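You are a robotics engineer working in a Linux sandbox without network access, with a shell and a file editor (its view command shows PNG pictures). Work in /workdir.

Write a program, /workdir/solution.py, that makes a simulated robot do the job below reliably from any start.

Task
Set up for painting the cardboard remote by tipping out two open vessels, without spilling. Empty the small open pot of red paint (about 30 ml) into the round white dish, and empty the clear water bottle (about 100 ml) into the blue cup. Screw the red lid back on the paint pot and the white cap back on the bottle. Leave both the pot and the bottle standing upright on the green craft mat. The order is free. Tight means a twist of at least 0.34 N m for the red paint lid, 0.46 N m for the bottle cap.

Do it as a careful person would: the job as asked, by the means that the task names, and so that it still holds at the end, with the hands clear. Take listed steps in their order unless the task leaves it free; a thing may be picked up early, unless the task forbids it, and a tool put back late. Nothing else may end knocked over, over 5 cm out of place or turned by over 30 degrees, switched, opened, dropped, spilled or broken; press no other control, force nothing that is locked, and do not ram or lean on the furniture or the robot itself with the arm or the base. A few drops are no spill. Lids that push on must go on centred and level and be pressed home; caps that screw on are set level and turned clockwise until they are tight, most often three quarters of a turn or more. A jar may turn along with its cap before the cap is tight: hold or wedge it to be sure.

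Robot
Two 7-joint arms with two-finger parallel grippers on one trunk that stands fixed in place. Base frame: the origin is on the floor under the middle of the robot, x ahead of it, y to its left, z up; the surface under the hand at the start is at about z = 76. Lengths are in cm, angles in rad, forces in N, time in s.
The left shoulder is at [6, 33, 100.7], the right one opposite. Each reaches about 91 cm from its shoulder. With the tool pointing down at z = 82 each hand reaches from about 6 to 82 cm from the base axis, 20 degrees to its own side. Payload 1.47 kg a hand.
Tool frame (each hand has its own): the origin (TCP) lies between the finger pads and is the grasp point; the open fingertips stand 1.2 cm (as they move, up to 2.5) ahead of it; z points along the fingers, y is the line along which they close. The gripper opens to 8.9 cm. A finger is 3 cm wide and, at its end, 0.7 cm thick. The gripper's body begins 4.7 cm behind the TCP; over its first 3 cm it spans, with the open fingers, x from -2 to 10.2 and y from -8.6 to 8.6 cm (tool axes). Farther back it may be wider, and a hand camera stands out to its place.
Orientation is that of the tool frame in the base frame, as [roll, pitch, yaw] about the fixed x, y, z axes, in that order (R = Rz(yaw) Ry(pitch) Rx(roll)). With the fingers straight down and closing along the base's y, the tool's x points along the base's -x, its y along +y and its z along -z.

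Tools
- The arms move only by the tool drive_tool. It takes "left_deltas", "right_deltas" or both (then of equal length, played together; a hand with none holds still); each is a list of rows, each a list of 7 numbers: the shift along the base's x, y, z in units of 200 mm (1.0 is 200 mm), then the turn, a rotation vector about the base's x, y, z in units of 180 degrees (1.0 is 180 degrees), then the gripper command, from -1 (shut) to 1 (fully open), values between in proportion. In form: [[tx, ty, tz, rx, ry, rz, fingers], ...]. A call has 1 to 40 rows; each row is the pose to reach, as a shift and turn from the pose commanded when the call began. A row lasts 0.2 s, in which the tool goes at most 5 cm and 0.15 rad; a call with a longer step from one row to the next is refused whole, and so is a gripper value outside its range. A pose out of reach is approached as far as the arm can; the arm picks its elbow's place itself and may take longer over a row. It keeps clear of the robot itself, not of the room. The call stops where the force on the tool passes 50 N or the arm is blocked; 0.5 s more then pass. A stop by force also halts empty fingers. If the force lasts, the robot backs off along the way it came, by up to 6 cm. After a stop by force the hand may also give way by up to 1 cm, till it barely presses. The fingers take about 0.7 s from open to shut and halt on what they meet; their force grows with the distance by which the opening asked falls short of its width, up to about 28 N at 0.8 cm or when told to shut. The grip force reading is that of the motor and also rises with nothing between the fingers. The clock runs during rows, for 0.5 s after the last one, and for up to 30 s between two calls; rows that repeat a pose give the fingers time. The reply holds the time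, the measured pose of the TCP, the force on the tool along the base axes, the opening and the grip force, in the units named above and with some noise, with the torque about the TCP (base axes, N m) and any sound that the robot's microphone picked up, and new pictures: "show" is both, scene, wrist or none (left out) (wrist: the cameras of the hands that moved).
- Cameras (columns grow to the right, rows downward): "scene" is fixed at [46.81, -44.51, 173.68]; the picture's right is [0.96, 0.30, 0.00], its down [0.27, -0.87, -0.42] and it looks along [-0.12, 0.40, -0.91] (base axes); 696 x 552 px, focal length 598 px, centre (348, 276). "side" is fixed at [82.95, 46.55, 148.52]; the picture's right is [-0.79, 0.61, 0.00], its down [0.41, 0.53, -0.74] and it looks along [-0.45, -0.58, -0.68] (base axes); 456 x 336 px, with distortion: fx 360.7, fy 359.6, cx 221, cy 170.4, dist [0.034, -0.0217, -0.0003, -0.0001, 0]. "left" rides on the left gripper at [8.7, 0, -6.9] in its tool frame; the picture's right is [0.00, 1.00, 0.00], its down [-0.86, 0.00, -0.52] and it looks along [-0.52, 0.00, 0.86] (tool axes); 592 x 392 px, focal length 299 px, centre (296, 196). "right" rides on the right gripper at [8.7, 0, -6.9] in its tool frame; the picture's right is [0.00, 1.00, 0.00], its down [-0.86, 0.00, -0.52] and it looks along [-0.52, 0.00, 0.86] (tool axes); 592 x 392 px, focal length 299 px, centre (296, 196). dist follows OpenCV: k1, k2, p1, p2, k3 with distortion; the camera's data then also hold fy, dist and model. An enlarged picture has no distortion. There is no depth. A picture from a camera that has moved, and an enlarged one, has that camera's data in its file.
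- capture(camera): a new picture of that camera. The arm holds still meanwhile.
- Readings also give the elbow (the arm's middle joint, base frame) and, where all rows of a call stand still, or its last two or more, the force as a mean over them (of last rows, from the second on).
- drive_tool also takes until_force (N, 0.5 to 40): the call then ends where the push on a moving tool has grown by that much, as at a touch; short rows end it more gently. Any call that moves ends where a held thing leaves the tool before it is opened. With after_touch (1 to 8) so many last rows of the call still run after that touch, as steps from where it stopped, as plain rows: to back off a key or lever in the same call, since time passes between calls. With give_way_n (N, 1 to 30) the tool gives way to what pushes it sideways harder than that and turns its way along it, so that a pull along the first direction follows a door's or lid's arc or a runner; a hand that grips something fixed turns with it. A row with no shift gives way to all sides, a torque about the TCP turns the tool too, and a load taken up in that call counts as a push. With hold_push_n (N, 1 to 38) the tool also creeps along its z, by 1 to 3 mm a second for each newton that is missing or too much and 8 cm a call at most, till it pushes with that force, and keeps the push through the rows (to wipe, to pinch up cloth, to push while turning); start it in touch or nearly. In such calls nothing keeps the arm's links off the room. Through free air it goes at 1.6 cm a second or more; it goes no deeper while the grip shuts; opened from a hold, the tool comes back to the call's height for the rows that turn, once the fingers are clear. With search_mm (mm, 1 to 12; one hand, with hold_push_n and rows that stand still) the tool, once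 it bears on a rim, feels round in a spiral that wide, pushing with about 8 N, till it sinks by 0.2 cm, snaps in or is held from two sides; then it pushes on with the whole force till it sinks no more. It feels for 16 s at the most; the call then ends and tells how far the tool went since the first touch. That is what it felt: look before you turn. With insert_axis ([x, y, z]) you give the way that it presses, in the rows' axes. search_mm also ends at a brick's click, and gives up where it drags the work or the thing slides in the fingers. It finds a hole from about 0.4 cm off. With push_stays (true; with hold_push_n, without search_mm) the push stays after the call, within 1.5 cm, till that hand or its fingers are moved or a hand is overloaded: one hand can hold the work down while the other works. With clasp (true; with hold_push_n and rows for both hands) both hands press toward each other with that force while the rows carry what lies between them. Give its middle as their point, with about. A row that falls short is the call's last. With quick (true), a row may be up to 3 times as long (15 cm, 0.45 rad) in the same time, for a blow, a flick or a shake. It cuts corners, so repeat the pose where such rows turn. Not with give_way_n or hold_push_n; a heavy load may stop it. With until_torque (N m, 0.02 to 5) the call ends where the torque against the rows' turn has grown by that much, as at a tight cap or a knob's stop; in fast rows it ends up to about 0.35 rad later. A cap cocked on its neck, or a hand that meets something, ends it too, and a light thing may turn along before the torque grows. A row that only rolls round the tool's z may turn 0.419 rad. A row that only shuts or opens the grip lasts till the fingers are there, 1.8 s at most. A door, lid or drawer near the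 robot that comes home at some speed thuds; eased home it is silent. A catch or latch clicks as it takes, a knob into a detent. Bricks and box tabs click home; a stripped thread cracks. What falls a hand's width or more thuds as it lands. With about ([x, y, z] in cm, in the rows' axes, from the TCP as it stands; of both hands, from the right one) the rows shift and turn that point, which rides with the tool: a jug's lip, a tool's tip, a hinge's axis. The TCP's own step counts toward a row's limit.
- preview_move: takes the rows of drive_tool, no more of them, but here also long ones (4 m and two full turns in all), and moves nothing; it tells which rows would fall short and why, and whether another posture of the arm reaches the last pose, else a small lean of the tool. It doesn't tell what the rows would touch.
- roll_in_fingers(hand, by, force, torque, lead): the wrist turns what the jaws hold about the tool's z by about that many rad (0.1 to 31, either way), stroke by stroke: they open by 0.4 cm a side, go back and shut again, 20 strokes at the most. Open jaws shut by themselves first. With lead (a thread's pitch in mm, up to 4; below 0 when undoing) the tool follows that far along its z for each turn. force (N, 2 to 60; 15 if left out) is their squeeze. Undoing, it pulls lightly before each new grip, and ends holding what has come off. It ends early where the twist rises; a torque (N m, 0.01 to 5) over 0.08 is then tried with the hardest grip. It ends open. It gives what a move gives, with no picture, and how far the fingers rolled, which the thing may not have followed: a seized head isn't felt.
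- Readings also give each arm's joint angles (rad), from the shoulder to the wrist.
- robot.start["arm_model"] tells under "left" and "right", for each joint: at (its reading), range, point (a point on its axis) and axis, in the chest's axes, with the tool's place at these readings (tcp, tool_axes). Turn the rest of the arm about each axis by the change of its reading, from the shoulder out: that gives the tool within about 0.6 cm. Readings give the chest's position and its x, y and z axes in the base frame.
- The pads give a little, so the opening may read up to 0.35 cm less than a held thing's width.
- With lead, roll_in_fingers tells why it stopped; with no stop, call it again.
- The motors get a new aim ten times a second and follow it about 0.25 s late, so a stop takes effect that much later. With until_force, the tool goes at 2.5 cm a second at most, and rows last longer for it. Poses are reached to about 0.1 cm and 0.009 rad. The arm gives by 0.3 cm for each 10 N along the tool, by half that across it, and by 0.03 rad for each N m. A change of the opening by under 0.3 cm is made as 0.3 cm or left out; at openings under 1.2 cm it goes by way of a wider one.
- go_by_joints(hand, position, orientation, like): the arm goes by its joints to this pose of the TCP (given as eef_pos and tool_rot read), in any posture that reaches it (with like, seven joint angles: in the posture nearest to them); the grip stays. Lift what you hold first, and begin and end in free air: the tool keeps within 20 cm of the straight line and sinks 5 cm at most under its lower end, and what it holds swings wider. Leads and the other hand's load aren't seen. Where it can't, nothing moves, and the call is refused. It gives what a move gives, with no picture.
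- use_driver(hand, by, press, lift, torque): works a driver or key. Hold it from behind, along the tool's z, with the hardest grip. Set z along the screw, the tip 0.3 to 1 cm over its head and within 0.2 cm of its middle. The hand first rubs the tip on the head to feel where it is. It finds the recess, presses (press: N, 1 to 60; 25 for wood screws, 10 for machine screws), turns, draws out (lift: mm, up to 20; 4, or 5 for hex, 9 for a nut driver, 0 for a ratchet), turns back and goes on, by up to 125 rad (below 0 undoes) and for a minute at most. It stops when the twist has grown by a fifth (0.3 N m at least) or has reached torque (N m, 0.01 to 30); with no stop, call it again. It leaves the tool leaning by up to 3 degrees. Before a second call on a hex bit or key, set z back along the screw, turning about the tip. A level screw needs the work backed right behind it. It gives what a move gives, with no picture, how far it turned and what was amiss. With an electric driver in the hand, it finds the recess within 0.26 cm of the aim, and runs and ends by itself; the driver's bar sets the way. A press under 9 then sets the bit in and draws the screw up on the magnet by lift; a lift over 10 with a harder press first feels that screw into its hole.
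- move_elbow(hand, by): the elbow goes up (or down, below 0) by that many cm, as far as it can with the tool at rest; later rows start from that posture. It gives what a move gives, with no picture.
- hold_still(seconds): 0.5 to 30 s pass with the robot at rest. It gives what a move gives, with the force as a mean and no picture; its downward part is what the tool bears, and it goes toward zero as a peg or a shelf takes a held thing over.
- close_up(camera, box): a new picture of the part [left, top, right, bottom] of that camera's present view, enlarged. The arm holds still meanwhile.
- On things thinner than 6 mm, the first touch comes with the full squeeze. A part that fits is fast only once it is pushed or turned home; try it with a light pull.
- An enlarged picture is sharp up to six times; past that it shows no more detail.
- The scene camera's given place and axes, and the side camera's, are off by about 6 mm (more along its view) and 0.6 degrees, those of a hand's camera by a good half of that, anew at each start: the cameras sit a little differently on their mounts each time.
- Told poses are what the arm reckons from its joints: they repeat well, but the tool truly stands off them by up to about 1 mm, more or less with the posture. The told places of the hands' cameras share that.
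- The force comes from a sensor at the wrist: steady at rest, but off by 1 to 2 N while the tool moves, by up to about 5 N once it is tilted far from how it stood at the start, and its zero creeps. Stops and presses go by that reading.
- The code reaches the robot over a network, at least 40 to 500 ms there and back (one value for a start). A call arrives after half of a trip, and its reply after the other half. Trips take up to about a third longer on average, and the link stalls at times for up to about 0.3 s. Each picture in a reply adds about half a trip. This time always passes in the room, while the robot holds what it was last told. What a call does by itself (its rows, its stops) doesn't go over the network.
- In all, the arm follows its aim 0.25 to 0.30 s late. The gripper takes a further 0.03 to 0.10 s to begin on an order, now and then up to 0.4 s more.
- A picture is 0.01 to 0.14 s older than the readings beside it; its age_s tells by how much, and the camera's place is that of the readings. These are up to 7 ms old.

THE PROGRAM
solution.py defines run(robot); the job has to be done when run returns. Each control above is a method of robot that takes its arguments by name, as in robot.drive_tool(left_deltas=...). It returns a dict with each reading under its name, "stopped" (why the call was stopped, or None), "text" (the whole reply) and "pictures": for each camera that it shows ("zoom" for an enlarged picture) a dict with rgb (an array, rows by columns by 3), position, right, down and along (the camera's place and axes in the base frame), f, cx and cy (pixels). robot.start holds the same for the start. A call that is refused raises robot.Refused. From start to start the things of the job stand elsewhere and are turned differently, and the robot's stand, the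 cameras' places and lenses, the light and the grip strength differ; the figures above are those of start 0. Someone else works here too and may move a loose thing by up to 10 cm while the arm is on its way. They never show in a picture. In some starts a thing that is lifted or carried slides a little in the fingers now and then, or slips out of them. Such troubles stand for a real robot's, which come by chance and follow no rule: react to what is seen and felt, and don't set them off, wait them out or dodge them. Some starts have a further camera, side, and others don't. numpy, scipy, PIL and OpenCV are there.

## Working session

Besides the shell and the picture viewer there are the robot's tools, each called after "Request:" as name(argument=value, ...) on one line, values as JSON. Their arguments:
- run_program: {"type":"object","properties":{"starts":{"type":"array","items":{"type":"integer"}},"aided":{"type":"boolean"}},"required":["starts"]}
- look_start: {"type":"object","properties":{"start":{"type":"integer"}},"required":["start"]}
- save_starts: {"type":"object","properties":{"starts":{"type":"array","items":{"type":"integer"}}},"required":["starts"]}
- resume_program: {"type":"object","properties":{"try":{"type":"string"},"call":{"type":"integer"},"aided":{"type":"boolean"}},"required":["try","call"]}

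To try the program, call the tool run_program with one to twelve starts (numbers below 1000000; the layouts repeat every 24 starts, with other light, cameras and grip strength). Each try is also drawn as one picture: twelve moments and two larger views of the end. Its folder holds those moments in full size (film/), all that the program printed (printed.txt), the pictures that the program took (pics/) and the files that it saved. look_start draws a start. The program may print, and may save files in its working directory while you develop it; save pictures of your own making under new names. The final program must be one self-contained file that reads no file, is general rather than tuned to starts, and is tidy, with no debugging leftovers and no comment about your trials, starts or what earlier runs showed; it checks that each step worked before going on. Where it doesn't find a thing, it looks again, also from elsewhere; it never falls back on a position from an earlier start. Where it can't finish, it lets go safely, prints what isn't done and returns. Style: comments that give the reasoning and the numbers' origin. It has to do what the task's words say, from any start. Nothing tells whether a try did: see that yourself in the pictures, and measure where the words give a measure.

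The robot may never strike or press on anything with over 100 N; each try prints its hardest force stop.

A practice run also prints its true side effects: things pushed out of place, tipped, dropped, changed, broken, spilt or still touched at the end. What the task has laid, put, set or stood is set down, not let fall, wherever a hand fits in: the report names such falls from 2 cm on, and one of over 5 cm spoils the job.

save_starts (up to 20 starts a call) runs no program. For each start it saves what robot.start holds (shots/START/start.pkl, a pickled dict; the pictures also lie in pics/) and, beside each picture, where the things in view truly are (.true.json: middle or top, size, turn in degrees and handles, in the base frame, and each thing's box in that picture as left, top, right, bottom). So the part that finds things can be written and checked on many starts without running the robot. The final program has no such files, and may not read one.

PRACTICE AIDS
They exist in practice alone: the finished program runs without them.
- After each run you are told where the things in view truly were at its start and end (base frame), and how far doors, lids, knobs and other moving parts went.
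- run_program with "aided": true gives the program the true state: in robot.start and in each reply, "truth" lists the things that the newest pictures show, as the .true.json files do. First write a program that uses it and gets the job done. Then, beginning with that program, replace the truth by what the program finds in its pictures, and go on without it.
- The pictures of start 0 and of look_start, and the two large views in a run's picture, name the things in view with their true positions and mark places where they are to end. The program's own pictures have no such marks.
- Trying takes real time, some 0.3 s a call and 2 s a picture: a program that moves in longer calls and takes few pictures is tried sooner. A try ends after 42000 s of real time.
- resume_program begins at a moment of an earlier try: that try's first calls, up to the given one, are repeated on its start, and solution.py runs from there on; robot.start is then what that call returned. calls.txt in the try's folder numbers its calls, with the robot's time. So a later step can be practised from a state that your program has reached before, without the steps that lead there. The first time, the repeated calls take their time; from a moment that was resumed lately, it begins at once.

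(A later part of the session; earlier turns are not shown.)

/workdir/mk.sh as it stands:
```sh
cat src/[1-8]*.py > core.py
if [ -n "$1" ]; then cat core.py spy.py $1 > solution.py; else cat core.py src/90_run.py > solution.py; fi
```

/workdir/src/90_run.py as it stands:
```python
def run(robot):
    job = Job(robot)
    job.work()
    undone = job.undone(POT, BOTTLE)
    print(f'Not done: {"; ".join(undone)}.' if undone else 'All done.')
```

```bash
cd /workdir && cat src/20_vision* src/40_scene*
```

```text
# ---------------------------------------------------------------------------------------------
# Seeing

# All six things are round, so their outlines are `arcs` (radius, height, span) and a `wall`, a
# profile of (radius, height). Spans count from the direction away from the camera. `colour` has to
# show on the arcs `tints`. `usual` is the fit of a thing in plain view, lowest for the lettered
# pot and the clear bottle. The sizes are the things' own.
ALL, FAR, NEAR = (-np.pi, np.pi), (-1.5, 1.5), (np.pi - 1.3, np.pi + 1.3)
Shape = namedtuple('Shape', 'radius height arcs wall colour tints usual axis', defaults=[UP])
POT_WALL = [(2.6, 0.3), (2.6, 3.5)]
BOTTLE_WALL = [(3.2, 0.3), (3.2, 7.5), (2.8, 10), (1.7, 14)]
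SHAPES = {
    'cup': Shape(4.0, 8.5, [(3.9, 8.5, ALL), (3.3, 0, NEAR)], [(3.3, 0.3), (3.95, 8)],
                 'blue', [(3.8, 7.3, FAR), (3.9, 8.2, NEAR)], 0.55),
    'dish': Shape(4.25, 3.0, [(3.95, 3, ALL), (4.2, 3, ALL)], [],
                  'pale', [(4.05, 3, ALL)], 0.55),
    'pot': Shape(2.6, 5.4, [(1.84, 5.4, ALL), (2.1, 5.4, FAR), (2.1, 4.5, NEAR), (2.6, 0, NEAR)],
                 POT_WALL, 'red', [(2.4, 4.2, NEAR)], 0.33),
    'lid': Shape(2.35, 1.2, [(2.35, 1.2, FAR), (2.35, 0, NEAR)], [],
                 'red', [(1.7, 1.2, ALL)], 0.75),
    'bottle': Shape(3.2, 16.8, [(1.85, 14.8, ALL), (1.6, 16.8, ALL), (3.2, 0, NEAR)],
                    BOTTLE_WALL, 'pale', [(1.8, 14.8, NEAR)], 0.38),
    'cap': Shape(1.9, 1.6, [(1.85, 1.6, ALL), (1.9, 0, NEAR)], [],
                 'pale', [(1.2, 1.6, ALL)], 0.62),
    'shut pot': Shape(2.6, 5.8, [(2.35, 5.8, FAR), (2.6, 3.7, NEAR), (2.6, 0, NEAR)],
                      POT_WALL, 'red', [(1.7, 5.8, ALL)], 0.45),
    'shut bottle': Shape(3.2, 17.15, [(1.85, 17.1, ALL), (1.95, 14.8, NEAR), (3.2, 0, NEAR)],
                         BOTTLE_WALL, 'pale', [(1.2, 17.1, ALL)], 0.33),
}
# The crisp arcs by which a close-up places a thing to a tenth of a millimetre.
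RIMS = {'pot': [(1.84, 5.4, ALL), (2.11, 5.4, FAR)],
        'lid': [(2.345, 1.2, FAR), (2.36, 0, NEAR)],
        'bottle': [(1.66, 14.9, ALL), (1.95, 14.9, FAR), (1.95, 14.7, NEAR), (1.67, 14.64, FAR)],
        'cap': [(1.87, 1.6, ALL), (1.9, 0, NEAR)]}
# What a hand's camera sees of its load. It looks into the pot, whose rim is the lightest ring.
HELD = {name: SHAPES[name]._replace(arcs=arcs, wall=[], usual=1) for name, arcs in RIMS.items()}
HELD['pot'] = HELD['pot']._replace(arcs=[(1.84, 5.4, ALL), (2.11, 5.4, ALL)],
                                   colour='lightest', tints=[(1.98, 5.4, ALL)])
# A vessel on its side, open or shut. Of the bottle little more than collar and label shows then.
LYING = {'pot': SHAPES['pot']._replace(arcs=[(2.6, 0, NEAR), (2.6, 3.6, NEAR), (2.2, 5.5, NEAR)]),
         'bottle': SHAPES['bottle']._replace(arcs=[(1.85, 14.8, ALL), (3.2, 5.5, ALL), (2.8, 10, ALL)],
                                             tints=[(2.2, 6.5, ALL), (2, 9, ALL)], usual=0.3)}

CELL = 0.4                    # the step of the grid on which things are sought, over the reach
GRID = np.stack(np.meshgrid(np.arange(16, 86, CELL), np.arange(-64, 56, CELL), indexing='ij'), -1)


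def lookup(chart, xy):
    """The values of a chart over GRID at the places xy."""
    index = np.clip(np.rint((xy - GRID[0, 0]) / CELL), 0, np.array(chart.shape) - 1).astype(int)
    return chart[index[..., 0], index[..., 1]]


def at_height(xy, z):
    return np.concatenate([xy, np.broadcast_to(z, xy.shape[:-1])[..., None]], -1)


def square(reach, step):
    """A grid of offsets out to `reach` on every side."""
    steps = np.arange(-reach, reach + step / 2, step)
    return np.stack(np.meshgrid(steps, steps, indexing='ij'), -1)


def arc_points(arcs, spacing=0.3):
    """Points on arcs and their tangents; x points away from the camera, z up."""
    rows = []
    for radius, height, (first, last) in arcs:
        a = np.arange(first + spacing / 2, last, spacing)
        rows.append(np.stack([radius * np.cos(a), radius * np.sin(a), height + 0 * a,
                              -np.sin(a), np.cos(a), 0 * a], 1))
    return np.vstack(rows)


def outline(shape):
    rows = list(arc_points(shape.arcs))
    for (r0, h0), (r1, h1) in zip(shape.wall, shape.wall[1:]):
        slope = (r1 - r0) / (h1 - h0)
        rows += [(0, s * (r0 + slope * (h - h0)), h, 0, s * slope, 1)
                 for h in np.arange(h0, h1, 0.8) for s in (-1, 1)]
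    return np.array(rows)


class View:
    """One picture, with its edges, its colours and the part that the robot does not hide."""

    def __init__(self, picture, white=None, fixed=False):
        self.picture, self.fixed = picture, fixed
        self.eye = np.array(picture['position'], float)
        self.axes = np.array([picture['right'], picture['down'], picture['along']], float)
        self.log = np.log(cv2.GaussianBlur(picture['rgb'].astype(np.float32), (0, 0), 0.7) + 15)
        self.clear = np.ones(self.log.shape[:2], np.float32)
        if white is not None:
            self.log -= white

    def project(self, points):
        p = self.picture
        x, y, depth = np.moveaxis((points - self.eye) @ self.axes.T, -1, 0)
        x, y = np.clip(np.array([x, y]) / np.maximum(depth, 1e-3), -2, 2)
        if 'dist' in p:       # the tangential terms move a point by less than a pixel
            k1, k2, _, _, k3 = p['dist']
            r2 = np.minimum(x * x + y * y, 1)
            x, y = np.array([x, y]) * (1 + r2 * (k1 + r2 * (k2 + r2 * k3)))
        return np.stack([p['cx'] + p['f'] * x, p['cy'] + p.get('fy', p['f']) * y], -1) - 0.5

    @staticmethod
    def sample(layer, pixels):
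        """A layer at a two-dimensional array of pixels; 0 outside the picture."""
        return cv2.remap(layer, pixels.astype(np.float32), None, cv2.INTER_LINEAR)

    def hide_balls(self, middles, radii):
        depths = (middles - self.eye) @ self.axes[2]
        for pixel, depth, radius in zip(self.project(middles), depths, radii):
            if depth > radius:
                size = int(self.picture['f'] * (radius + 0.5) / depth)
                cv2.circle(self.clear, tuple(int(c) for c in pixel), size, 0, -1)

    def hide_solid(self, corners):
        cv2.fillConvexPoly(self.clear, cv2.convexHull(self.project(corners).astype(np.int32)), 0)

    def colour(self, name):
        """How surely each pixel has that colour (0 to 1), measured against the white table."""
        r, g, b = np.moveaxis(self.log, -1, 0)
        chroma = self.log.max(-1) - self.log.min(-1)
        margin = {'red': np.minimum(r - g, r - b) - 0.35, 'blue': b - r - 0.25,
                  'green': np.minimum(g - r - 0.2, g - b),
                  'pale': np.minimum(0.25 - chroma, g + 0.65),
                  'lightest': g - cv2.dilate(g, np.ones((9, 9))) + 0.35}[name]
        return np.clip(0.5 + margin / 0.2, 0, 1)

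    @cached_property
    def edges(self):
        """Each pixel's edge direction as a doubled angle, so that its sign does not matter.

        The length saturates from about 1.5 % of contrast a pixel on: the faint outline of a clear
        bottle then counts nearly as much as a strong one, while grain does not. Dividing by the
        surroundings' contrast too plays down soft shadows and busy patterns.
        """
        gx, gy = cv2.Sobel(self.log, -1, 1, 0) / 8, cv2.Sobel(self.log, -1, 0, 1) / 8
        power = (gx * gx + gy * gy).mean(-1)
        power = 0.5 * power + 1.2 * cv2.GaussianBlur(power, (0, 0), 3.5) + 0.015 ** 2
        return np.dstack([(gy * gy - gx * gx).mean(-1) / power, -2 * (gx * gy).mean(-1) / power])

    def match(self, shape, feet):
        """For a thing standing at each of `feet`: how well it fits (1 is usual), how much shows."""
        across = unit(np.cross(shape.axis, feet - self.eye) + 1e-6)
        away = np.cross(across, shape.axis)
        layer = np.dstack([self.edges, self.colour(shape.colour), self.clear])
        layer *= self.clear[..., None]

        def pixels(x, y, z):
            return self.project(feet + x * away + y * across + z * shape.axis)

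        rows = outline(shape)
        fit = seen = tint = 0
        for row in rows:
            here = pixels(*row[:3])
            tx, ty = np.moveaxis(unit(pixels(*(row[:3] + 0.05 * row[3:])) - here + 1e-9), -1, 0)
            found = self.sample(layer, here)
            fit = fit + found[..., 0] * (tx * tx - ty * ty) + found[..., 1] * 2 * tx * ty
            seen = seen + found[..., 3]
        for row in arc_points(shape.tints, 0.6):
            tint = tint + self.sample(layer, pixels(*row[:3]))[..., 2:]
        tint = np.minimum(1, 0.15 + 1.3 * (tint[..., 0] + 0.1) / (tint[..., 1] + 0.2))
        return tint * fit / (seen + 1) / shape.usual, seen / len(rows)

    def fit_rims(self, name, foot, reach=1.7, growth=0.16):
        """Lay a thing's rims on the edges, within `reach` of `foot` and `growth` of their size.

        Returns the foot, the apparent size (over 1: nearer than thought) and the fit (0 to 1).
        """
        away = unit((foot - self.eye) * [1, 1, 0])
        rows = arc_points(RIMS[name], 0.07)
        radii = np.hypot(rows[:, 0], rows[:, 1])
        spokes = (rows[:, :1] * away + rows[:, 1:2] * np.cross(UP, away)) / radii[:, None]
        along = np.arange(0, 5, 0.01)
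        pixels = self.project(foot + rows[:, None, 2:3] * UP + along[:, None] * spokes[:, None])
        profile = self.sample(self.log, pixels)
        inside = self.sample(cv2.erode(self.clear, np.ones((15, 15)), borderValue=0), pixels)
        best = np.array([0.0, 0.0, 1.0])
        for span, scales, step, blur in ((reach, growth, 0.05, 4), (0.07, 0.025, 0.007, 2.5)):
            edge = np.linalg.norm(ndimage.gaussian_filter1d(profile, blur, 1, 1), axis=-1) * inside
            edge /= ndimage.maximum_filter1d(edge, 41, 1) + 0.004
            steps = np.arange(-span, span + step / 2, step)
            tries = best + np.stack(np.meshgrid(steps, steps, np.arange(-scales, scales, step / 2)),
                                    -1).reshape(-1, 3)
            fit = 0
            for spoke, radius, strength in zip(spokes, radii, edge):
                outward, aside = tries[:, :2] @ spoke[:2], tries[:, :2] @ [-spoke[1], spoke[0]]
                crossing = outward + np.sqrt(np.maximum((radius * tries[:, 2]) ** 2 - aside ** 2, 0))
                fit = fit + np.interp(crossing, along, strength) / len(rows)
            best = tries[np.argmax(fit)]
        return foot + best * [1, 1, 0], best[2], fit.max()

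    def hollow(self, name, foot):
        """Whether a cap is upturned: its far wall is then 0.5 darker than rim or floor, else 0.05."""
        radius, height = SHAPES[name][:2]
        spokes = toward(np.arctan2(*(foot - self.eye)[1::-1]) + np.linspace(-1, 1, 20))
        rings = foot + height * UP + radius * np.arange(0, 1.09, 0.04)[:, None, None] * spokes
        light = self.sample(self.log, self.project(rings))[..., 0].mean(1)
        return min(light[:24].max(), light[18:].max()) - light[18] > 0.25


def evidence(views, shape, feet):
    """How well all views together bear out a thing standing at each of `feet`, and their weight.

    A view counts by the part of the outline that it shows. The cameras' mounts are off, which
    at the table makes about 1.2 cm for the fixed ones and 0.4 cm for those on the hands, so each
    view may take its best fit from that far round.
    """
    total, weight = 0, 0.3
    for view in views:
        fit, seen = view.match(shape, feet)
        share = seen ** 2 * (0.5 if view.fixed else 1)
        total = total + share * ndimage.maximum_filter(fit * (seen > 0.35), 7 if view.fixed else 3)
        weight = weight + share
    return total / weight, weight


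def pinpoint(views, shape, foot):
    """A found thing's place by the hands' cameras, and its weight; nearer views weigh more."""
    feet = foot + at_height(square(0.8, 0.1), 0.0)
    total, weight = foot * 1e-7, 1e-7
    for view in views:
        if not view.fixed:
            fit, seen = view.match(shape, feet)
            best = np.unravel_index(np.argmax(fit * seen), fit.shape)
            share = (max(fit[best] * seen[best] - 0.4, 0) / np.linalg.norm(foot - view.eye)) ** 2
            total, weight = total + share * feet[best], weight + share
    return total[:2] / weight, weight


def peak(fit, xy):
    return xy[np.unravel_index(np.argmax(ndimage.uniform_filter(fit, 3) + fit), fit.shape)]


# ---------------------------------------------------------------------------------------------
# What stands where

class Scene:
    """The places of the six things, the mat and the clutter, kept up to date by looking."""

    FOUND = 0.6               # things fit about 1; shadows and clutter stay under about 0.5

    def __init__(self, link, hands):
        self.link, self.hands = link, hands
        self.shapes = {name: SHAPES[name] for name in ('cup', 'dish', 'pot', 'lid', 'bottle', 'cap')}
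        self.places, self.weights = {}, {}
        self.fallen = {}                     # of a vessel on its side: its middle, and its heading
        self.mat = self.clutter = None       # charts: the way to the mat's edge, and to clutter
        self.white = {}
        for camera, picture in link.start['pictures'].items():
            # Most of what lies before the robot is bare table, which gives each camera's white.
            view = self.view(camera, picture)
            pixels = view.project(at_height(GRID[30:100, 40:240], TABLE))
            shown = view.sample(view.clear, pixels) > 0.99
            self.white[camera] = np.median(view.sample(view.log, pixels)[shown], 0)

    def view(self, camera, picture=None):
        picture = picture or self.link.robot.capture(camera=camera)['pictures'][camera]
        view = View(picture, self.white.get(camera), camera not in self.hands)
        for hand in self.hands.values():
            if hand.name != camera:
                view.hide_balls(*hand.balls())
                continue
            tip = fingertip(hand.gap) + 0.2
            for s in (-1, 1):
                finger = [(x, s * (hand.gap / 2 + y), z) for x in (-1.7, 1.7)
                          for y, z in ((-0.2, tip), (1, tip), (-0.2, -4), (3, -4))]
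                view.hide_solid(hand.position + np.array(finger) @ hand.tool.T)
            if hand.load:
                balls = load_balls(hand.load)
                view.hide_balls(hand.position + balls[:, :3] @ hand.tool.T, balls[:, 3] - 0.5)
        return view

    def close_up(self, hand, name, foot):
        """An enlarged picture, by that hand, of the rims of a thing that stands at `foot`."""
        eye, axes = hand.position + hand.tool @ [8.7, 0, -6.9], hand.tool.T
        down, along = np.array([[-0.857, 0, -0.516], [-0.516, 0, 0.857]]) @ axes
        wide = View(dict(self.link.start['pictures'][hand.name],
                         position=eye, right=axes[1], down=down, along=along))
        pixels = wide.project(foot + arc_points([(4.2, RIMS[name][0][1], ALL)])[:, :3])
        size = wide.clear.shape[::-1]
        box = [*np.clip(pixels.min(0), 0, np.subtract(size, 100)), *np.clip(pixels.max(0), 100, size)]
        reply = self.link.robot.close_up(camera=hand.name, box=[int(edge) for edge in box])
        return View(reply['pictures']['zoom'], self.white[hand.name])

    def sight_load(self, hand, foot):
        """Offsets from `foot` in the tool frame, and how well the rims of the load fit at each."""
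        picture = self.link.robot.capture(camera=hand.name)['pictures'][hand.name]
        # At half size an edge is as wide as a step of the search.
        view = View(dict(picture, rgb=cv2.pyrDown(picture['rgb']),
                         **{size: picture[size] / 2 for size in ('f', 'cx', 'cy')}),
                    self.white[hand.name])
        name, pitch = hand.load.name, hand.load.pitch
        ahead, aside, up = np.arange(-18, 19), np.arange(-10, 11), np.arange(-48, 21)
        offsets = (0.08 * np.stack(np.meshgrid(ahead, aside, up), -1).reshape(-1, len(up), 3)
                   @ [upright_axis(pitch - DOWN), [0, 1, 0], upright_axis(pitch)])
        shape = HELD[name] if self.shapes[name] is SHAPES[name] else self.shapes[name]
        fit, seen = view.match(shape, hand.position + (foot + offsets) @ hand.tool.T)
        return offsets.reshape(-1, 3), (fit * seen).ravel()

    def on_floor(self, xy):
        """Places in space for places on the table, or on the mat where that lies."""
        return at_height(xy, TABLE + MAT * (lookup(self.mat, xy) > 0))

    def foot(self, name):
        return self.on_floor(self.places[name])

    def on_mat(self, name):
        """Whether the whole foot is on the mat, as far as the chart's 0.7 cm of error can tell."""
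        return lookup(self.mat, self.places[name]) > self.shapes[name].radius - 0.7

    def put(self, name, xy):
        """Note where a hand left a thing; that weighs as much as a good view from 20 cm."""
        self.places[name], self.weights[name] = np.array(xy[:2]), 1e-3

    def loose(self):
        held = [hand.load.name for hand in self.hands.values() if hand.load]
        return [name for name in self.shapes if name not in held]

    def posts(self, *without):
        """The loose things as upright cylinders: x, y, radius, top. A fallen one makes three."""
        posts = [(*self.places[name], self.shapes[name].radius,
                  self.foot(name)[2] + self.shapes[name].height)
                 for name in self.loose() if name in self.places and name not in without]
        for name in self.fallen.keys() - set(without):
            (middle, heading), (radius, height) = self.fallen[name], SHAPES[name][:2]
            posts += [(*(middle + part * height * toward(heading))[:2], radius, middle[2] + radius)
                      for part in (-0.35, 0, 0.35)]
        return posts

    def survey(self):
        """Look down on the table with both hands; for what is missing, again from other places."""
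        views = []
        for stations in ([(36, 10, 0), (53, 14, 0)], [(34, 26, -1.2), (50, 44, -1.2), (44, 0, 1.2)]):
            for hand in self.hands.values():
                for x, y, heading in stations:
                    side = SIDE[hand.name]
                    hand.drive(np.array([x, y * side, HIGH, heading * side, 68 * DEG, 0]))
                    views.append(self.view(hand.name))
                hand.drive(hand.home)
            views += [self.view(camera) for camera in self.white]
            self.chart_mat(views)
            self.find_all(views)
            if len(self.places) == len(self.shapes):
                break
        self.fallen = {}
        for name in LYING.keys() - self.places.keys():
            self.find_fallen(name, views[-10:], GRID, np.arange(0, 360, 12) * DEG)
        self.chart_clutter(views)

    def mean_chart(self, views, layer, height):
        """A layer of each view laid onto the table: the mean over the views that show a place."""
        total, weight = 0, 0.01
        for view in views:
            pixels = view.project(at_height(GRID, TABLE + height))
            shown = view.sample(view.clear, pixels) * (0.3 if view.fixed else 1)
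            total, weight = total + shown * view.sample(layer(view), pixels), weight + shown
        return total / weight

    def chart_mat(self, views):
        """The mat is the hull of the largest green patch; that fills in glare and what stands on it."""
        green = self.mean_chart(
            views, lambda view: cv2.morphologyEx(view.colour('green'), cv2.MORPH_CLOSE, np.ones((5, 5))),
            MAT) > 0.45
        patches, _ = cv2.findContours(ndimage.binary_opening(green, iterations=2).astype(np.uint8),
                                      cv2.RETR_EXTERNAL, cv2.CHAIN_APPROX_SIMPLE)
        mat = np.zeros(green.shape, np.uint8)
        if patches:
            cv2.fillConvexPoly(mat, cv2.convexHull(max(patches, key=cv2.contourArea)), 1)
        # A vessel on a corner cuts the hull short, so a chart is kept while the mat lies within it.
        if self.mat is None or mat[self.mat == 0].sum() > 0.05 * mat.sum():
            self.mat = CELL * ndimage.distance_transform_edt(np.pad(mat, 1))[1:-1, 1:-1]

    def chart_clutter(self, views):
        """Clutter is whatever is not pale from any side, other than the mat and the six things."""
        clutter = self.mean_chart(views, lambda view: 1 - view.colour('pale'), 1.5) > 0.8
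        clutter &= ~ndimage.binary_dilation(self.mat > 0, iterations=4)
        clutter &= GRID[..., 0] > 30         # nearer than that, floor and the robot's stand show
        for x, y, radius, _ in self.posts():
            clutter &= np.linalg.norm(GRID - [x, y], axis=-1) > radius + 3
        clutter = ndimage.binary_opening(clutter, iterations=2)
        clutter[-1, -1] = True
        self.clutter = CELL * ndimage.distance_transform_edt(~clutter)

    def find_all(self, views):
        """Place the surest thing first; no other can then stand where it does."""
        fits = {name: evidence(views, shape, self.on_floor(GRID))[0]
                for name, shape in self.shapes.items()}
        self.places = {}
        while fits:
            name = max(fits, key=lambda thing: fits[thing].max())
            fit = fits.pop(name)
            if fit.max() > self.FOUND:
                foot = self.on_floor(peak(fit, GRID))
                self.places[name], self.weights[name] = pinpoint(views, self.shapes[name], foot)
                for other in fits:
                    fits[other] *= self.apart(other, GRID, [name])

    def find_fallen(self, name, views, xy, headings):
        """Seek a vessel on its side, its middle among xy and its mouth toward one of the headings."""
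        shape = LYING[name]
        middles = self.on_floor(xy) + shape.radius * UP
        fits = np.array([evidence(views, shape._replace(axis=axis), middles - shape.height / 2 * axis)[0]
                         for axis in toward(headings)]) * self.apart(name, xy, self.places)
        best = np.argmax(fits.max((1, 2)))
        print('lying', name, fits.max(), peak(fits[best], middles), headings[best] / DEG)
        if fits.max() > self.FOUND:
            self.fallen[name] = peak(fits[best], middles), headings[best]
        return fits.max() > self.FOUND

    def free_place(self):
        """A place that both hands reach, clear of all things and of the mat's edge."""
        room = np.minimum(self.clutter, 3 + self.mat + CELL * ndimage.distance_transform_edt(self.mat == 0))
        for x, y, radius, _ in self.posts():
            room = np.minimum(room, np.linalg.norm(GRID - [x, y], axis=-1) - radius)
        return self.on_floor(peak(np.minimum(room, 8) - 0.25 * np.linalg.norm(GRID - [50, 0], axis=-1), GRID))

    def apart(self, name, xy, others):
        """Where, among xy, the thing would not overlap those others."""
        radius = self.shapes[name].radius
        return np.all([np.linalg.norm(xy - self.places[other], axis=-1)
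                       > radius + self.shapes[other].radius - 1 for other in others], 0)

    def changed(self, wanted):
        """Look from where the hands are. True if a thing was moved; `wanted` must not be gone."""
        views = [self.view(camera) for camera in self.white]
        around = square(12.4, CELL)                          # things are moved by up to 10 cm
        middle = np.linalg.norm(around, axis=-1) < 1
        known = [name for name in self.loose() if name in self.places]
        changed = False
        for name in known:
            xy = self.places[name] + around
            fit, shown = evidence(views, self.shapes[name], self.on_floor(xy))
            here = fit[middle].max()
            if name == wanted:
                print('wanted', name, here, shown[middle].mean(), fit.max())
            fit *= self.apart(name, xy, [other for other in known if other != name])
            if fit.max() > max(self.FOUND, 1.3 * here):
                foot = self.on_floor(peak(fit, xy))
                self.places[name], self.weights[name] = pinpoint(views, self.shapes[name], foot)
                changed = True
            elif name == wanted and here < 0.3 and shown[middle].mean() > 0.7:
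                raise Trouble(f'the {name} is not where it was')
            else:
                place, weight = pinpoint(views, self.shapes[name], self.foot(name))
                self.weights[name] += weight
                self.places[name] += (place - self.places[name]) * weight / self.weights[name]
        return changed
```

```bash
cd /workdir && cat src/50_plan*; cat lg.sh lr.sh; sh mk.sh e11.py; python -c "import solution"
```

```text
# ---------------------------------------------------------------------------------------------
# Planning

# grip, hold: how the pouring hand and the holding hand have the vessel. The box under a hand
#   reaches the table unless the low pot is taken at 37 degrees. At that pitch the camera is over
#   the mouth, so for tightening the pot is lifted (`lifts`) and held level.
# spout: where the liquid leaves, round the rim from the side that faces away from the hand; for
#   the pot that is clear of the fingers.
# flows, tilt: the tilts at which it may begin to run, and at which the shoulder has drained.
# short: how far short of the receiver's middle the lip stays at 80 and at 120 degrees of tilt,
#   since water leaves in an arc.
# twist: what the task calls tight, in N m.
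Vessel = namedtuple('Vessel', 'name cap receiver side grip hold lifts mouth spout flows tilt short twist')
POT = Vessel('pot', 'lid', 'dish', 'left', gripped('pot', 2.6, 0.3, 37 * DEG),
             gripped('pot', 1.9, 0.9, 5 * DEG), (4.8, 8, 11, 14), 1.9, 40 * DEG,
             50 * DEG, 140 * DEG, (0.6, 0.0), 0.34)
BOTTLE = Vessel('bottle', 'cap', 'cup', 'right', gripped('bottle', 8, 0.6, 8 * DEG),
                gripped('bottle', 7, 0.9, 8 * DEG), (0, 4, 9), 1.5, 76 * DEG,
                72 * DEG, 135 * DEG, (1.6, 0.6), 0.46)
# Caps are taken from above, with the fingertips 0.17 cm over their lower edge.
CAPS = {'lid': gripped('lid', 0, 2.5, DOWN), 'cap': gripped('cap', 0, 2.6, DOWN)}

LOOK = 9.5                    # from this far over a rim, the camera sees all of it past a held cap
TRAVEL = 99.5                 # a hand that points down clears the bottle at this height, cap and all
GOOD, USABLE = 0.8, 0.15      # marks of a plan; 1 is 2 cm of room and easy joints, 0 is none
# The arms' columns and the pole between them, as x, y, radius, top.
STAND = [(6, 33, 8, 107), (6, -33, 8, 107), (-2, 0, 5, 200)]
# Postures from which the solver reaches the different ways to hold a hand level.
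SEEDS = np.array([[swing, 0, elbow, 1.8, forearm, 1.2, -1] for swing in (-0.6, 0.4)
                  for elbow in (0, -0.8) for forearm in (-2, 0, 1, 2)])
Reach = namedtuple('Reach', 'mark key q_above q')


def post_distance(points, x, y, radius, top):
    beside = np.hypot(points[..., 0] - x, points[..., 1] - y) - radius
    return np.hypot(np.maximum(beside, 0), np.maximum(points[..., 2] - top, 0))


class Planner:
    """Tries many ways to make a move with one arm, and marks them."""

    def __init__(self, hand, scene, *without):
        self.hand, self.arm, self.scene = hand, hand.arm, scene
        self.posts = scene.posts(*without)
        self.other = scene.hands[OTHER[hand.name]].balls()

    def room(self, q, on_tool):
        """The least distance from the arm to anything, for each posture."""
        middles, radii = self.arm.balls(q, on_tool)
        height = middles[..., 2] - TABLE
        # Links keep 2.5 cm more off the table; fingers and loads may come right down to it.
        room = height - np.where(radii >= 4, radii + 2.5, np.minimum(radii, 1.3) - 3)
        clutter = lookup(self.scene.clutter, middles[..., :2])
        room = np.minimum(room, np.hypot(clutter, np.maximum(height - 3.2, 0)) - radii + 0.5)
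        for post in self.posts:
            room = np.minimum(room, post_distance(middles, *post) - radii)
        outer, size = middles[:, 9:], radii[9:]              # from the middle of the forearm on
        rooms = [room] + [post_distance(outer, *post) - size for post in STAND]
        rooms += [np.linalg.norm(outer - middles[:, [i]], axis=2) - size - radii[i] - 1 for i in (0, 1)]
        low, high = middles.min((0, 1)), middles.max((0, 1))
        for middle, radius in zip(*self.other):
            if np.linalg.norm(middle - np.clip(middle, low, high)) < radius + 9:
                # The two hands' small parts have to work within a centimetre of each other.
                grace = 1.7 * (np.minimum(radii, radius) < 2.5)
                rooms.append(np.linalg.norm(middles - middle, axis=2) - radii - radius + grace)
        return np.min([room.min(1) for room in rooms], 0)

    def mark(self, q, paths, on_tool):
        """The marks of paths that begin at q, and the postures along them."""
        postures, error = self.arm.follow(q, paths)
        marks = 1 - error / 0.02
        reached = marks > 0
        if reached.any():
            flat = postures[reached].reshape(-1, 7)
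            each = np.minimum(self.room(flat, on_tool) / 2, self.arm.ease(flat))
            marks[reached] = np.minimum(marks[reached], each.reshape(reached.sum(), -1).min(1))
        return marks, postures

    def side_grasps(self, load, foot, count):
        headings = -SIDE[self.hand.name] * np.arange(-60, 200, 10) * DEG
        return self.grasps(standing(load, foot, headings), count)

    def grasps(self, keys, count):
        """The best ways to swing above a thing, come down beside it and slide the fingers round it."""
        keys, seeds = pairs(keys, SEEDS)
        q, error = self.arm.solve(seeds, self.hand.above(keys))
        paths = route(self.hand.above(keys), (moved(keys, back=BACK), 6), (keys, 4))
        marks, postures = self.mark(q, paths, hand_balls(OPEN))
        marks = np.minimum(marks, 1 - error / 0.02) - 0.01 * np.abs(q - self.hand.q).sum(1)
        ranks = np.argsort(np.argsort(-marks.reshape(-1, len(SEEDS)))).ravel()
        best = np.flatnonzero(ranks < 4)
        swings = route(self.hand.q, (q[best], 10)).reshape(-1, 7)
        marks = np.minimum(marks[best], self.room(swings, hand_balls(OPEN)).reshape(-1, 10).min(1) / 4)
        order = np.argsort(0.2 * ranks[best] - marks)[:count]     # many headings, not many postures
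        return [Reach(marks[i], keys[j], q[j], postures[j, -1]) for i, j in zip(order, best[order])]

    def arrival(self, q, starts, ends):
        """The postures after going straight from `starts` to `ends`."""
        return self.arm.follow(q, route(starts, (ends, 8)))[0][:, -1]

    def carry(self, load, q, start, end):
        """The mark and the path of the best way to carry a load; its last two keys lower it.

        What slips should fall little, so the load stays low and goes round what is in the way,
        though not toward the table's edge. Failing that, it goes over the dish, cup or bottle.
        """
        raised, bends, gone, turned = (a.reshape(-1, 1) for a in np.meshgrid(
            [0, 3, 8.5, 17], [-20, -12, -6, 0, 6, 12, 20], [0.1, 0.5], [0, 0.5, 1]))
        z = standing(load, (TABLE + 2.5) * UP, 0)[2] + raised[:, 0]
        first, last = (moved([key] * len(z), z=np.maximum(key[2], z)) for key in (start, end))
        via = first + (last - first) * np.hstack([gone] * 3 + [turned] * 3)
        via[:, :3] += bends * np.cross(UP, unit((end - start)[:3] + 1e-9))
        via[:, 0] = np.maximum(via[:, 0], min(start[0], end[0]))
        paths = route(start, (first, 1), (via, 8), (last, 8), (end, 2))
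        costs = 0.025 * raised + 0.003 * np.abs(bends) + 0.02 * np.abs(gone - turned)
        marks = self.mark(q, paths, laden_hand(load))[0] * (1 - costs[:, 0])
        return marks.max(), paths[np.argmax(marks)]

    def best_carry(self, load, q, starts, ends, hopes, costs):
        """The mark, number and path of the best of many carries; `hopes` mark what goes with each."""
        best = -np.inf, None, None
        for n in np.argsort(costs - hopes)[:12]:
            if hopes[n] - costs[n] < best[0] + 0.08:
                break
            mark, path = self.carry(load, q[n], starts[n], ends[n])
            if min(mark, hopes[n]) - costs[n] > best[0]:
                best = min(mark, hopes[n]) - costs[n], n, path
        return best

    def delivery(self, foot):
        """The mark and the path to stand the hand's load at `foot`, so that the hand gets out again."""
        hand, turns = self.hand, np.arange(-130, 131, 10) * DEG
        ends = standing(hand.load, foot, hand.key[3] + turns)
        way_out = route(ends, (ends, 1), (moved(ends, back=BACK), 4), (hand.above(ends), 5))
        gap = OPEN if hand.load.pitch < DOWN else hand.gap + 1.6
        hopes = self.mark(self.arrival(hand.q, hand.key, ends), way_out, hand_balls(gap))[0]
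        return self.best_carry(hand.load, [hand.q] * len(ends), [hand.key] * len(ends), ends,
                               hopes, 0.02 * np.abs(turns))[::2]

    def tippings(self, vessel, load):
        """Paths that tip the vessel about its lip over the receiver, and how far the liquid falls."""
        headings, sides = pairs(-SIDE[self.hand.name] * np.arange(-20, 175, 15) * DEG, np.array([-1, 1]))
        tilts = np.linspace(1e-3, vessel.tilt, 19)[:, None]
        axis = upright_axis(load.pitch)
        spout = np.cos(vessel.spout) * upright_axis(load.pitch - DOWN) + [0, np.sin(vessel.spout), 0]
        up = np.cos(tilts) * axis - np.sin(tilts) * spout
        keys = np.zeros((len(headings), len(tilts), 6))
        keys[..., 3], keys[..., 4] = headings[:, None], np.arcsin(-up[:, 2])
        keys[..., 5] = sides[:, None] * np.arctan2(-up[:, 1], up[:, 0])
        tools = frames(keys)
        out = unit(tools @ axis * [1, 1, 0])
        lip = (tools @ (load.foot + SHAPES[vessel.name].height * axis)
               + vessel.mouth * (out * np.cos(tilts) - UP * np.sin(tilts)))
        shape, foot = SHAPES[vessel.receiver], self.scene.foot(vessel.receiver)
        rim = foot + shape.height * UP
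        # The vessel begins beside the receiver, where it can stay low and hides nothing.
        short = np.interp(tilts, [0, vessel.flows - 10 * DEG, 80 * DEG, 120 * DEG],
                          [shape.radius + 6, vessel.short[0], *vessel.short])
        keys[..., :3] = rim + 1.5 * UP - short * out - lip
        # Raise each key till hand and vessel clear the table, the receiver and its neighbours.
        balls = laden_hand(load)
        middles, radii = keys[..., None, :3] + balls[:, :3] @ tools.swapaxes(-1, -2), balls[:, 3]
        needed = TABLE + radii + np.where(radii >= 4, 4.6, 1.3) + 0 * middles[..., 2]
        close = np.interp(tilts, [0, 30 * DEG], [2.2, 1.0])
        tops = [(np.hypot(middles[..., 0] - x, middles[..., 1] - y) - radius, top, margin)
                for x, y, radius, top, margin in [(*rim[:2], shape.radius, rim[2], close)]
                + [(*post, 2.2) for post in self.posts]]
        for beside, top, margin in tops + [(lookup(self.scene.clutter, middles[..., :2]), TABLE + 3.2, 1.7)]:
            over = (radii + margin) ** 2 - np.maximum(beside, 0) ** 2
            needed = np.maximum(needed, (over > 0) * (top + np.sqrt(np.abs(over))))
        z = keys[..., 2] + np.maximum((needed - middles[..., 2]).max(-1), 0)
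        steps = np.arange(len(tilts))
        keys[..., 2] = (z[:, None] - 1.2 * np.abs(steps[:, None] - steps)).max(-1)    # no jerks
        flowing = tilts[:, 0] > vessel.flows
        return keys, (keys[..., 2] + lip[..., 2] - rim[2])[:, flowing].max(1)

    def pour(self, vessel, load, reaches):
        """The best pair of a grasp and a tipping: its mark, the grasp, the carry and the tipping."""
        close = Planner(self.hand, self.scene, vessel.name, vessel.receiver)
        tippings, falls = close.tippings(vessel, load)
        i, j = pairs(np.arange(len(reaches)), np.arange(len(tippings)))
        marks, starts, _, q = (np.array(column)[i] for column in zip(*reaches))
        ends = tippings[j, 0]
        hopes = close.mark(self.arrival(q, starts, ends), tippings[j, ::2], laden_hand(load))[0]
        costs = 0.03 * (falls[j] - falls.min()) + 0.03 * np.abs(starts[:, 3] - ends[:, 3])
        # Receivers stand near the table's edge; a vessel that slips on that side would be lost.
        costs += 0.015 * np.maximum(0, self.scene.places[vessel.receiver][0] - ends[:, 0])
        mark, n, path = self.best_carry(load, q, starts, ends, np.minimum(marks, hopes), costs)
        return mark, reaches[i[n]], path, tippings[j[n]]

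    def wound_back(self, keys):
        """Keys of a hand that points down, turned as far anticlockwise as its last joint allows."""
        q = self.arrival(self.hand.q, self.hand.key, keys)[0, 6]
        clockwise = self.arm.axes[6] @ self.arm.tool[:, 2] > 0
        return moved(keys, turn=(q - self.arm.low[6] if clockwise else self.arm.high[6] - q) - 0.25)

    def top_grasp(self, load, foot, gap):
        """The mark, two opposite looks at a thing, and the turn for which its grasp has room."""
        headings, heights, turns = (a.ravel() for a in np.meshgrid(
            np.arange(-165, 166, 15) * DEG, [5, 12, 20], [np.pi / 2, 0]))
        inward = -np.copysign(1, headings)
        grasps = standing(load, foot, headings)
        second = moved(grasps, z=np.minimum(grasps[:, 2] + heights, TRAVEL))
        first = moved(second, turn=inward * np.pi)
        paths = route(self.hand.key, (moved(first, z=TRAVEL), 8), (first, 3), (second, 10),
                      (grasps, 4), (moved(grasps, turn=inward * turns), 5))
        marks = self.mark(self.hand.q, paths, hand_balls(gap))[0] - 0.01 * heights
        best = np.argmax(marks + 0.2 * turns - 0.01 * np.abs(first[:, 3] - self.hand.key[3]))
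        return marks[best], first[best], second[best], (inward * turns)[best]


def plan_take(vessel, hand, scene, full):
    """The mark and the reach for taking a vessel; a full one so that it can be tipped out."""
    planner = Planner(hand, scene, vessel.name)
    reaches = planner.side_grasps(vessel.grip, scene.foot(vessel.name), 24)
    return planner.pour(vessel, vessel.grip, reaches)[:2] if full else (reaches[0].mark, reaches[0])


def capping_spot(vessel, hand, scene):
    """The way to a place on the mat where the hand can stand the vessel and both can close it.

    Places on the vessel's own side and near the robot come first, which leaves room for the other.
    """
    top, holder = scene.hands[vessel.side], scene.hands[OTHER[vessel.side]]
    spots = GRID[::2, ::2][scene.mat[::2, ::2] > SHAPES[vessel.name].radius + 1.2]
    if not len(spots):
        raise Trouble('the mat was not found')
    # The capping hand comes down and makes a whole turn; its last joint's limits are left out here.
    planner = Planner(top, scene, vessel.name)
    low = standing(CAPS[vessel.cap], scene.on_floor(spots) + (SHAPES[vessel.name].height - 1.3) * UP,
                   np.zeros(len(spots)))
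    circle = arc_points([(8.7, -6.9, ALL), (6.3, -5.8, ALL)])[:, :3]
    turning = np.vstack([hand_balls(6), np.column_stack([circle, np.full(len(circle), 2)])])
    if hand is not top:
        planner.other = ([], [])
    high = moved(low, z=max(TRAVEL, TABLE + MAT + RIMS[vessel.name][0][1] + LOOK))
    marks, postures = planner.mark(top.q_home, route(top.home, (high, 8), (low, 4)), turning)
    liking = 0.01 * SIDE[vessel.side] * spots[:, 1] - 0.006 * spots[:, 0]
    if vessel.cap in scene.places:           # the hand will need room round the cap, too
        liking += 0.04 * np.minimum(np.linalg.norm(spots - scene.places[vessel.cap], axis=1), 15)
    if {'cap', 'lid'} <= set(scene.places):  # the other hand may reach no more than its own corner
        corner = spots[np.argmin(np.linalg.norm(spots - holder.arm.points[0, :2], axis=1))]
        liking += 0.04 * np.minimum(np.linalg.norm(spots - corner, axis=1), 14)
    liking -= liking.max()
    best = -np.inf, None
    for _ in range(14):
        i = np.argmax(marks + liking)
        if marks[i] + liking[i] < best[0] + 0.15 or marks[i] <= 0:
            break
        carried, path = Planner(hand, scene).delivery(scene.on_floor(spots[i]))
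        mark = min(marks[i], carried, plan_hold(vessel, holder, scene, low[i], postures[i, -1])[0])
        print('plan spot', spots[i], marks[i], carried, mark)
        if mark > 0 and mark + liking[i] > best[0]:
            best = mark + liking[i], path
        marks[np.linalg.norm(spots - spots[i], axis=1) < 2 + 3 * (1 - max(mark, 0))] = 0
    if best[1] is None:
        raise Trouble(f'there is no room on the mat to close the {vessel.name}')
    return best[1]


def plan_hold(vessel, holder, scene, top_key, top_q):
    """The mark, the lift and the holder's reach for a vessel whose cap is gripped at `top_key`."""
    top, planner = scene.hands[vessel.side], Planner(holder, scene, vessel.name, vessel.cap)
    best = -np.inf, None, None
    for lift in vessel.lifts:
        q, error = top.arm.solve(top_q, moved(top_key, up=lift)[None], 12)
        if error[0] > 0.01 or best[0] > GOOD - 0.15:
            break
        # The capping hand's camera will face away from the holder, so only its core counts.
        core = np.array([ball for ball in hand_balls(5) if ball[3] > 2.2])
        middles, radii = top.arm.balls(q, core)
        planner.other = middles[0], radii
        reach = planner.side_grasps(vessel.hold, scene.on_floor(top_key[:2]) + lift * UP, 1)[0]
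        mark = reach.mark - 0.02 * (lift - vessel.lifts[0])
        if mark > best[0]:
            best = mark, lift, reach
    return best


# short log: sh lg.sh folder [pattern]
grep -v -E 'true |plan ' $1/log.txt | sed -E 's/^(#[0-9]+) [0-9]+s/\1/; s/ +/ /g; s/\[ /[/g; s/ \]/]/g; s/; the commanded pose is now the measured one//' | cut -c1-190
# log range: sh lr.sh folder from to
awk -v a=$2 -v b=$3 '{n=substr($1,2)+0} n>=a&&n<=b' $1/log.txt | sed -E 's/^(#[0-9]+) [0-9]+s/\1/; s/ +/ /g; s/\[ /[/g; s/ \]/]/g; s/; the commanded pose is now the measured one//' | grep -v 'plan spot' | cut -c1-150
```

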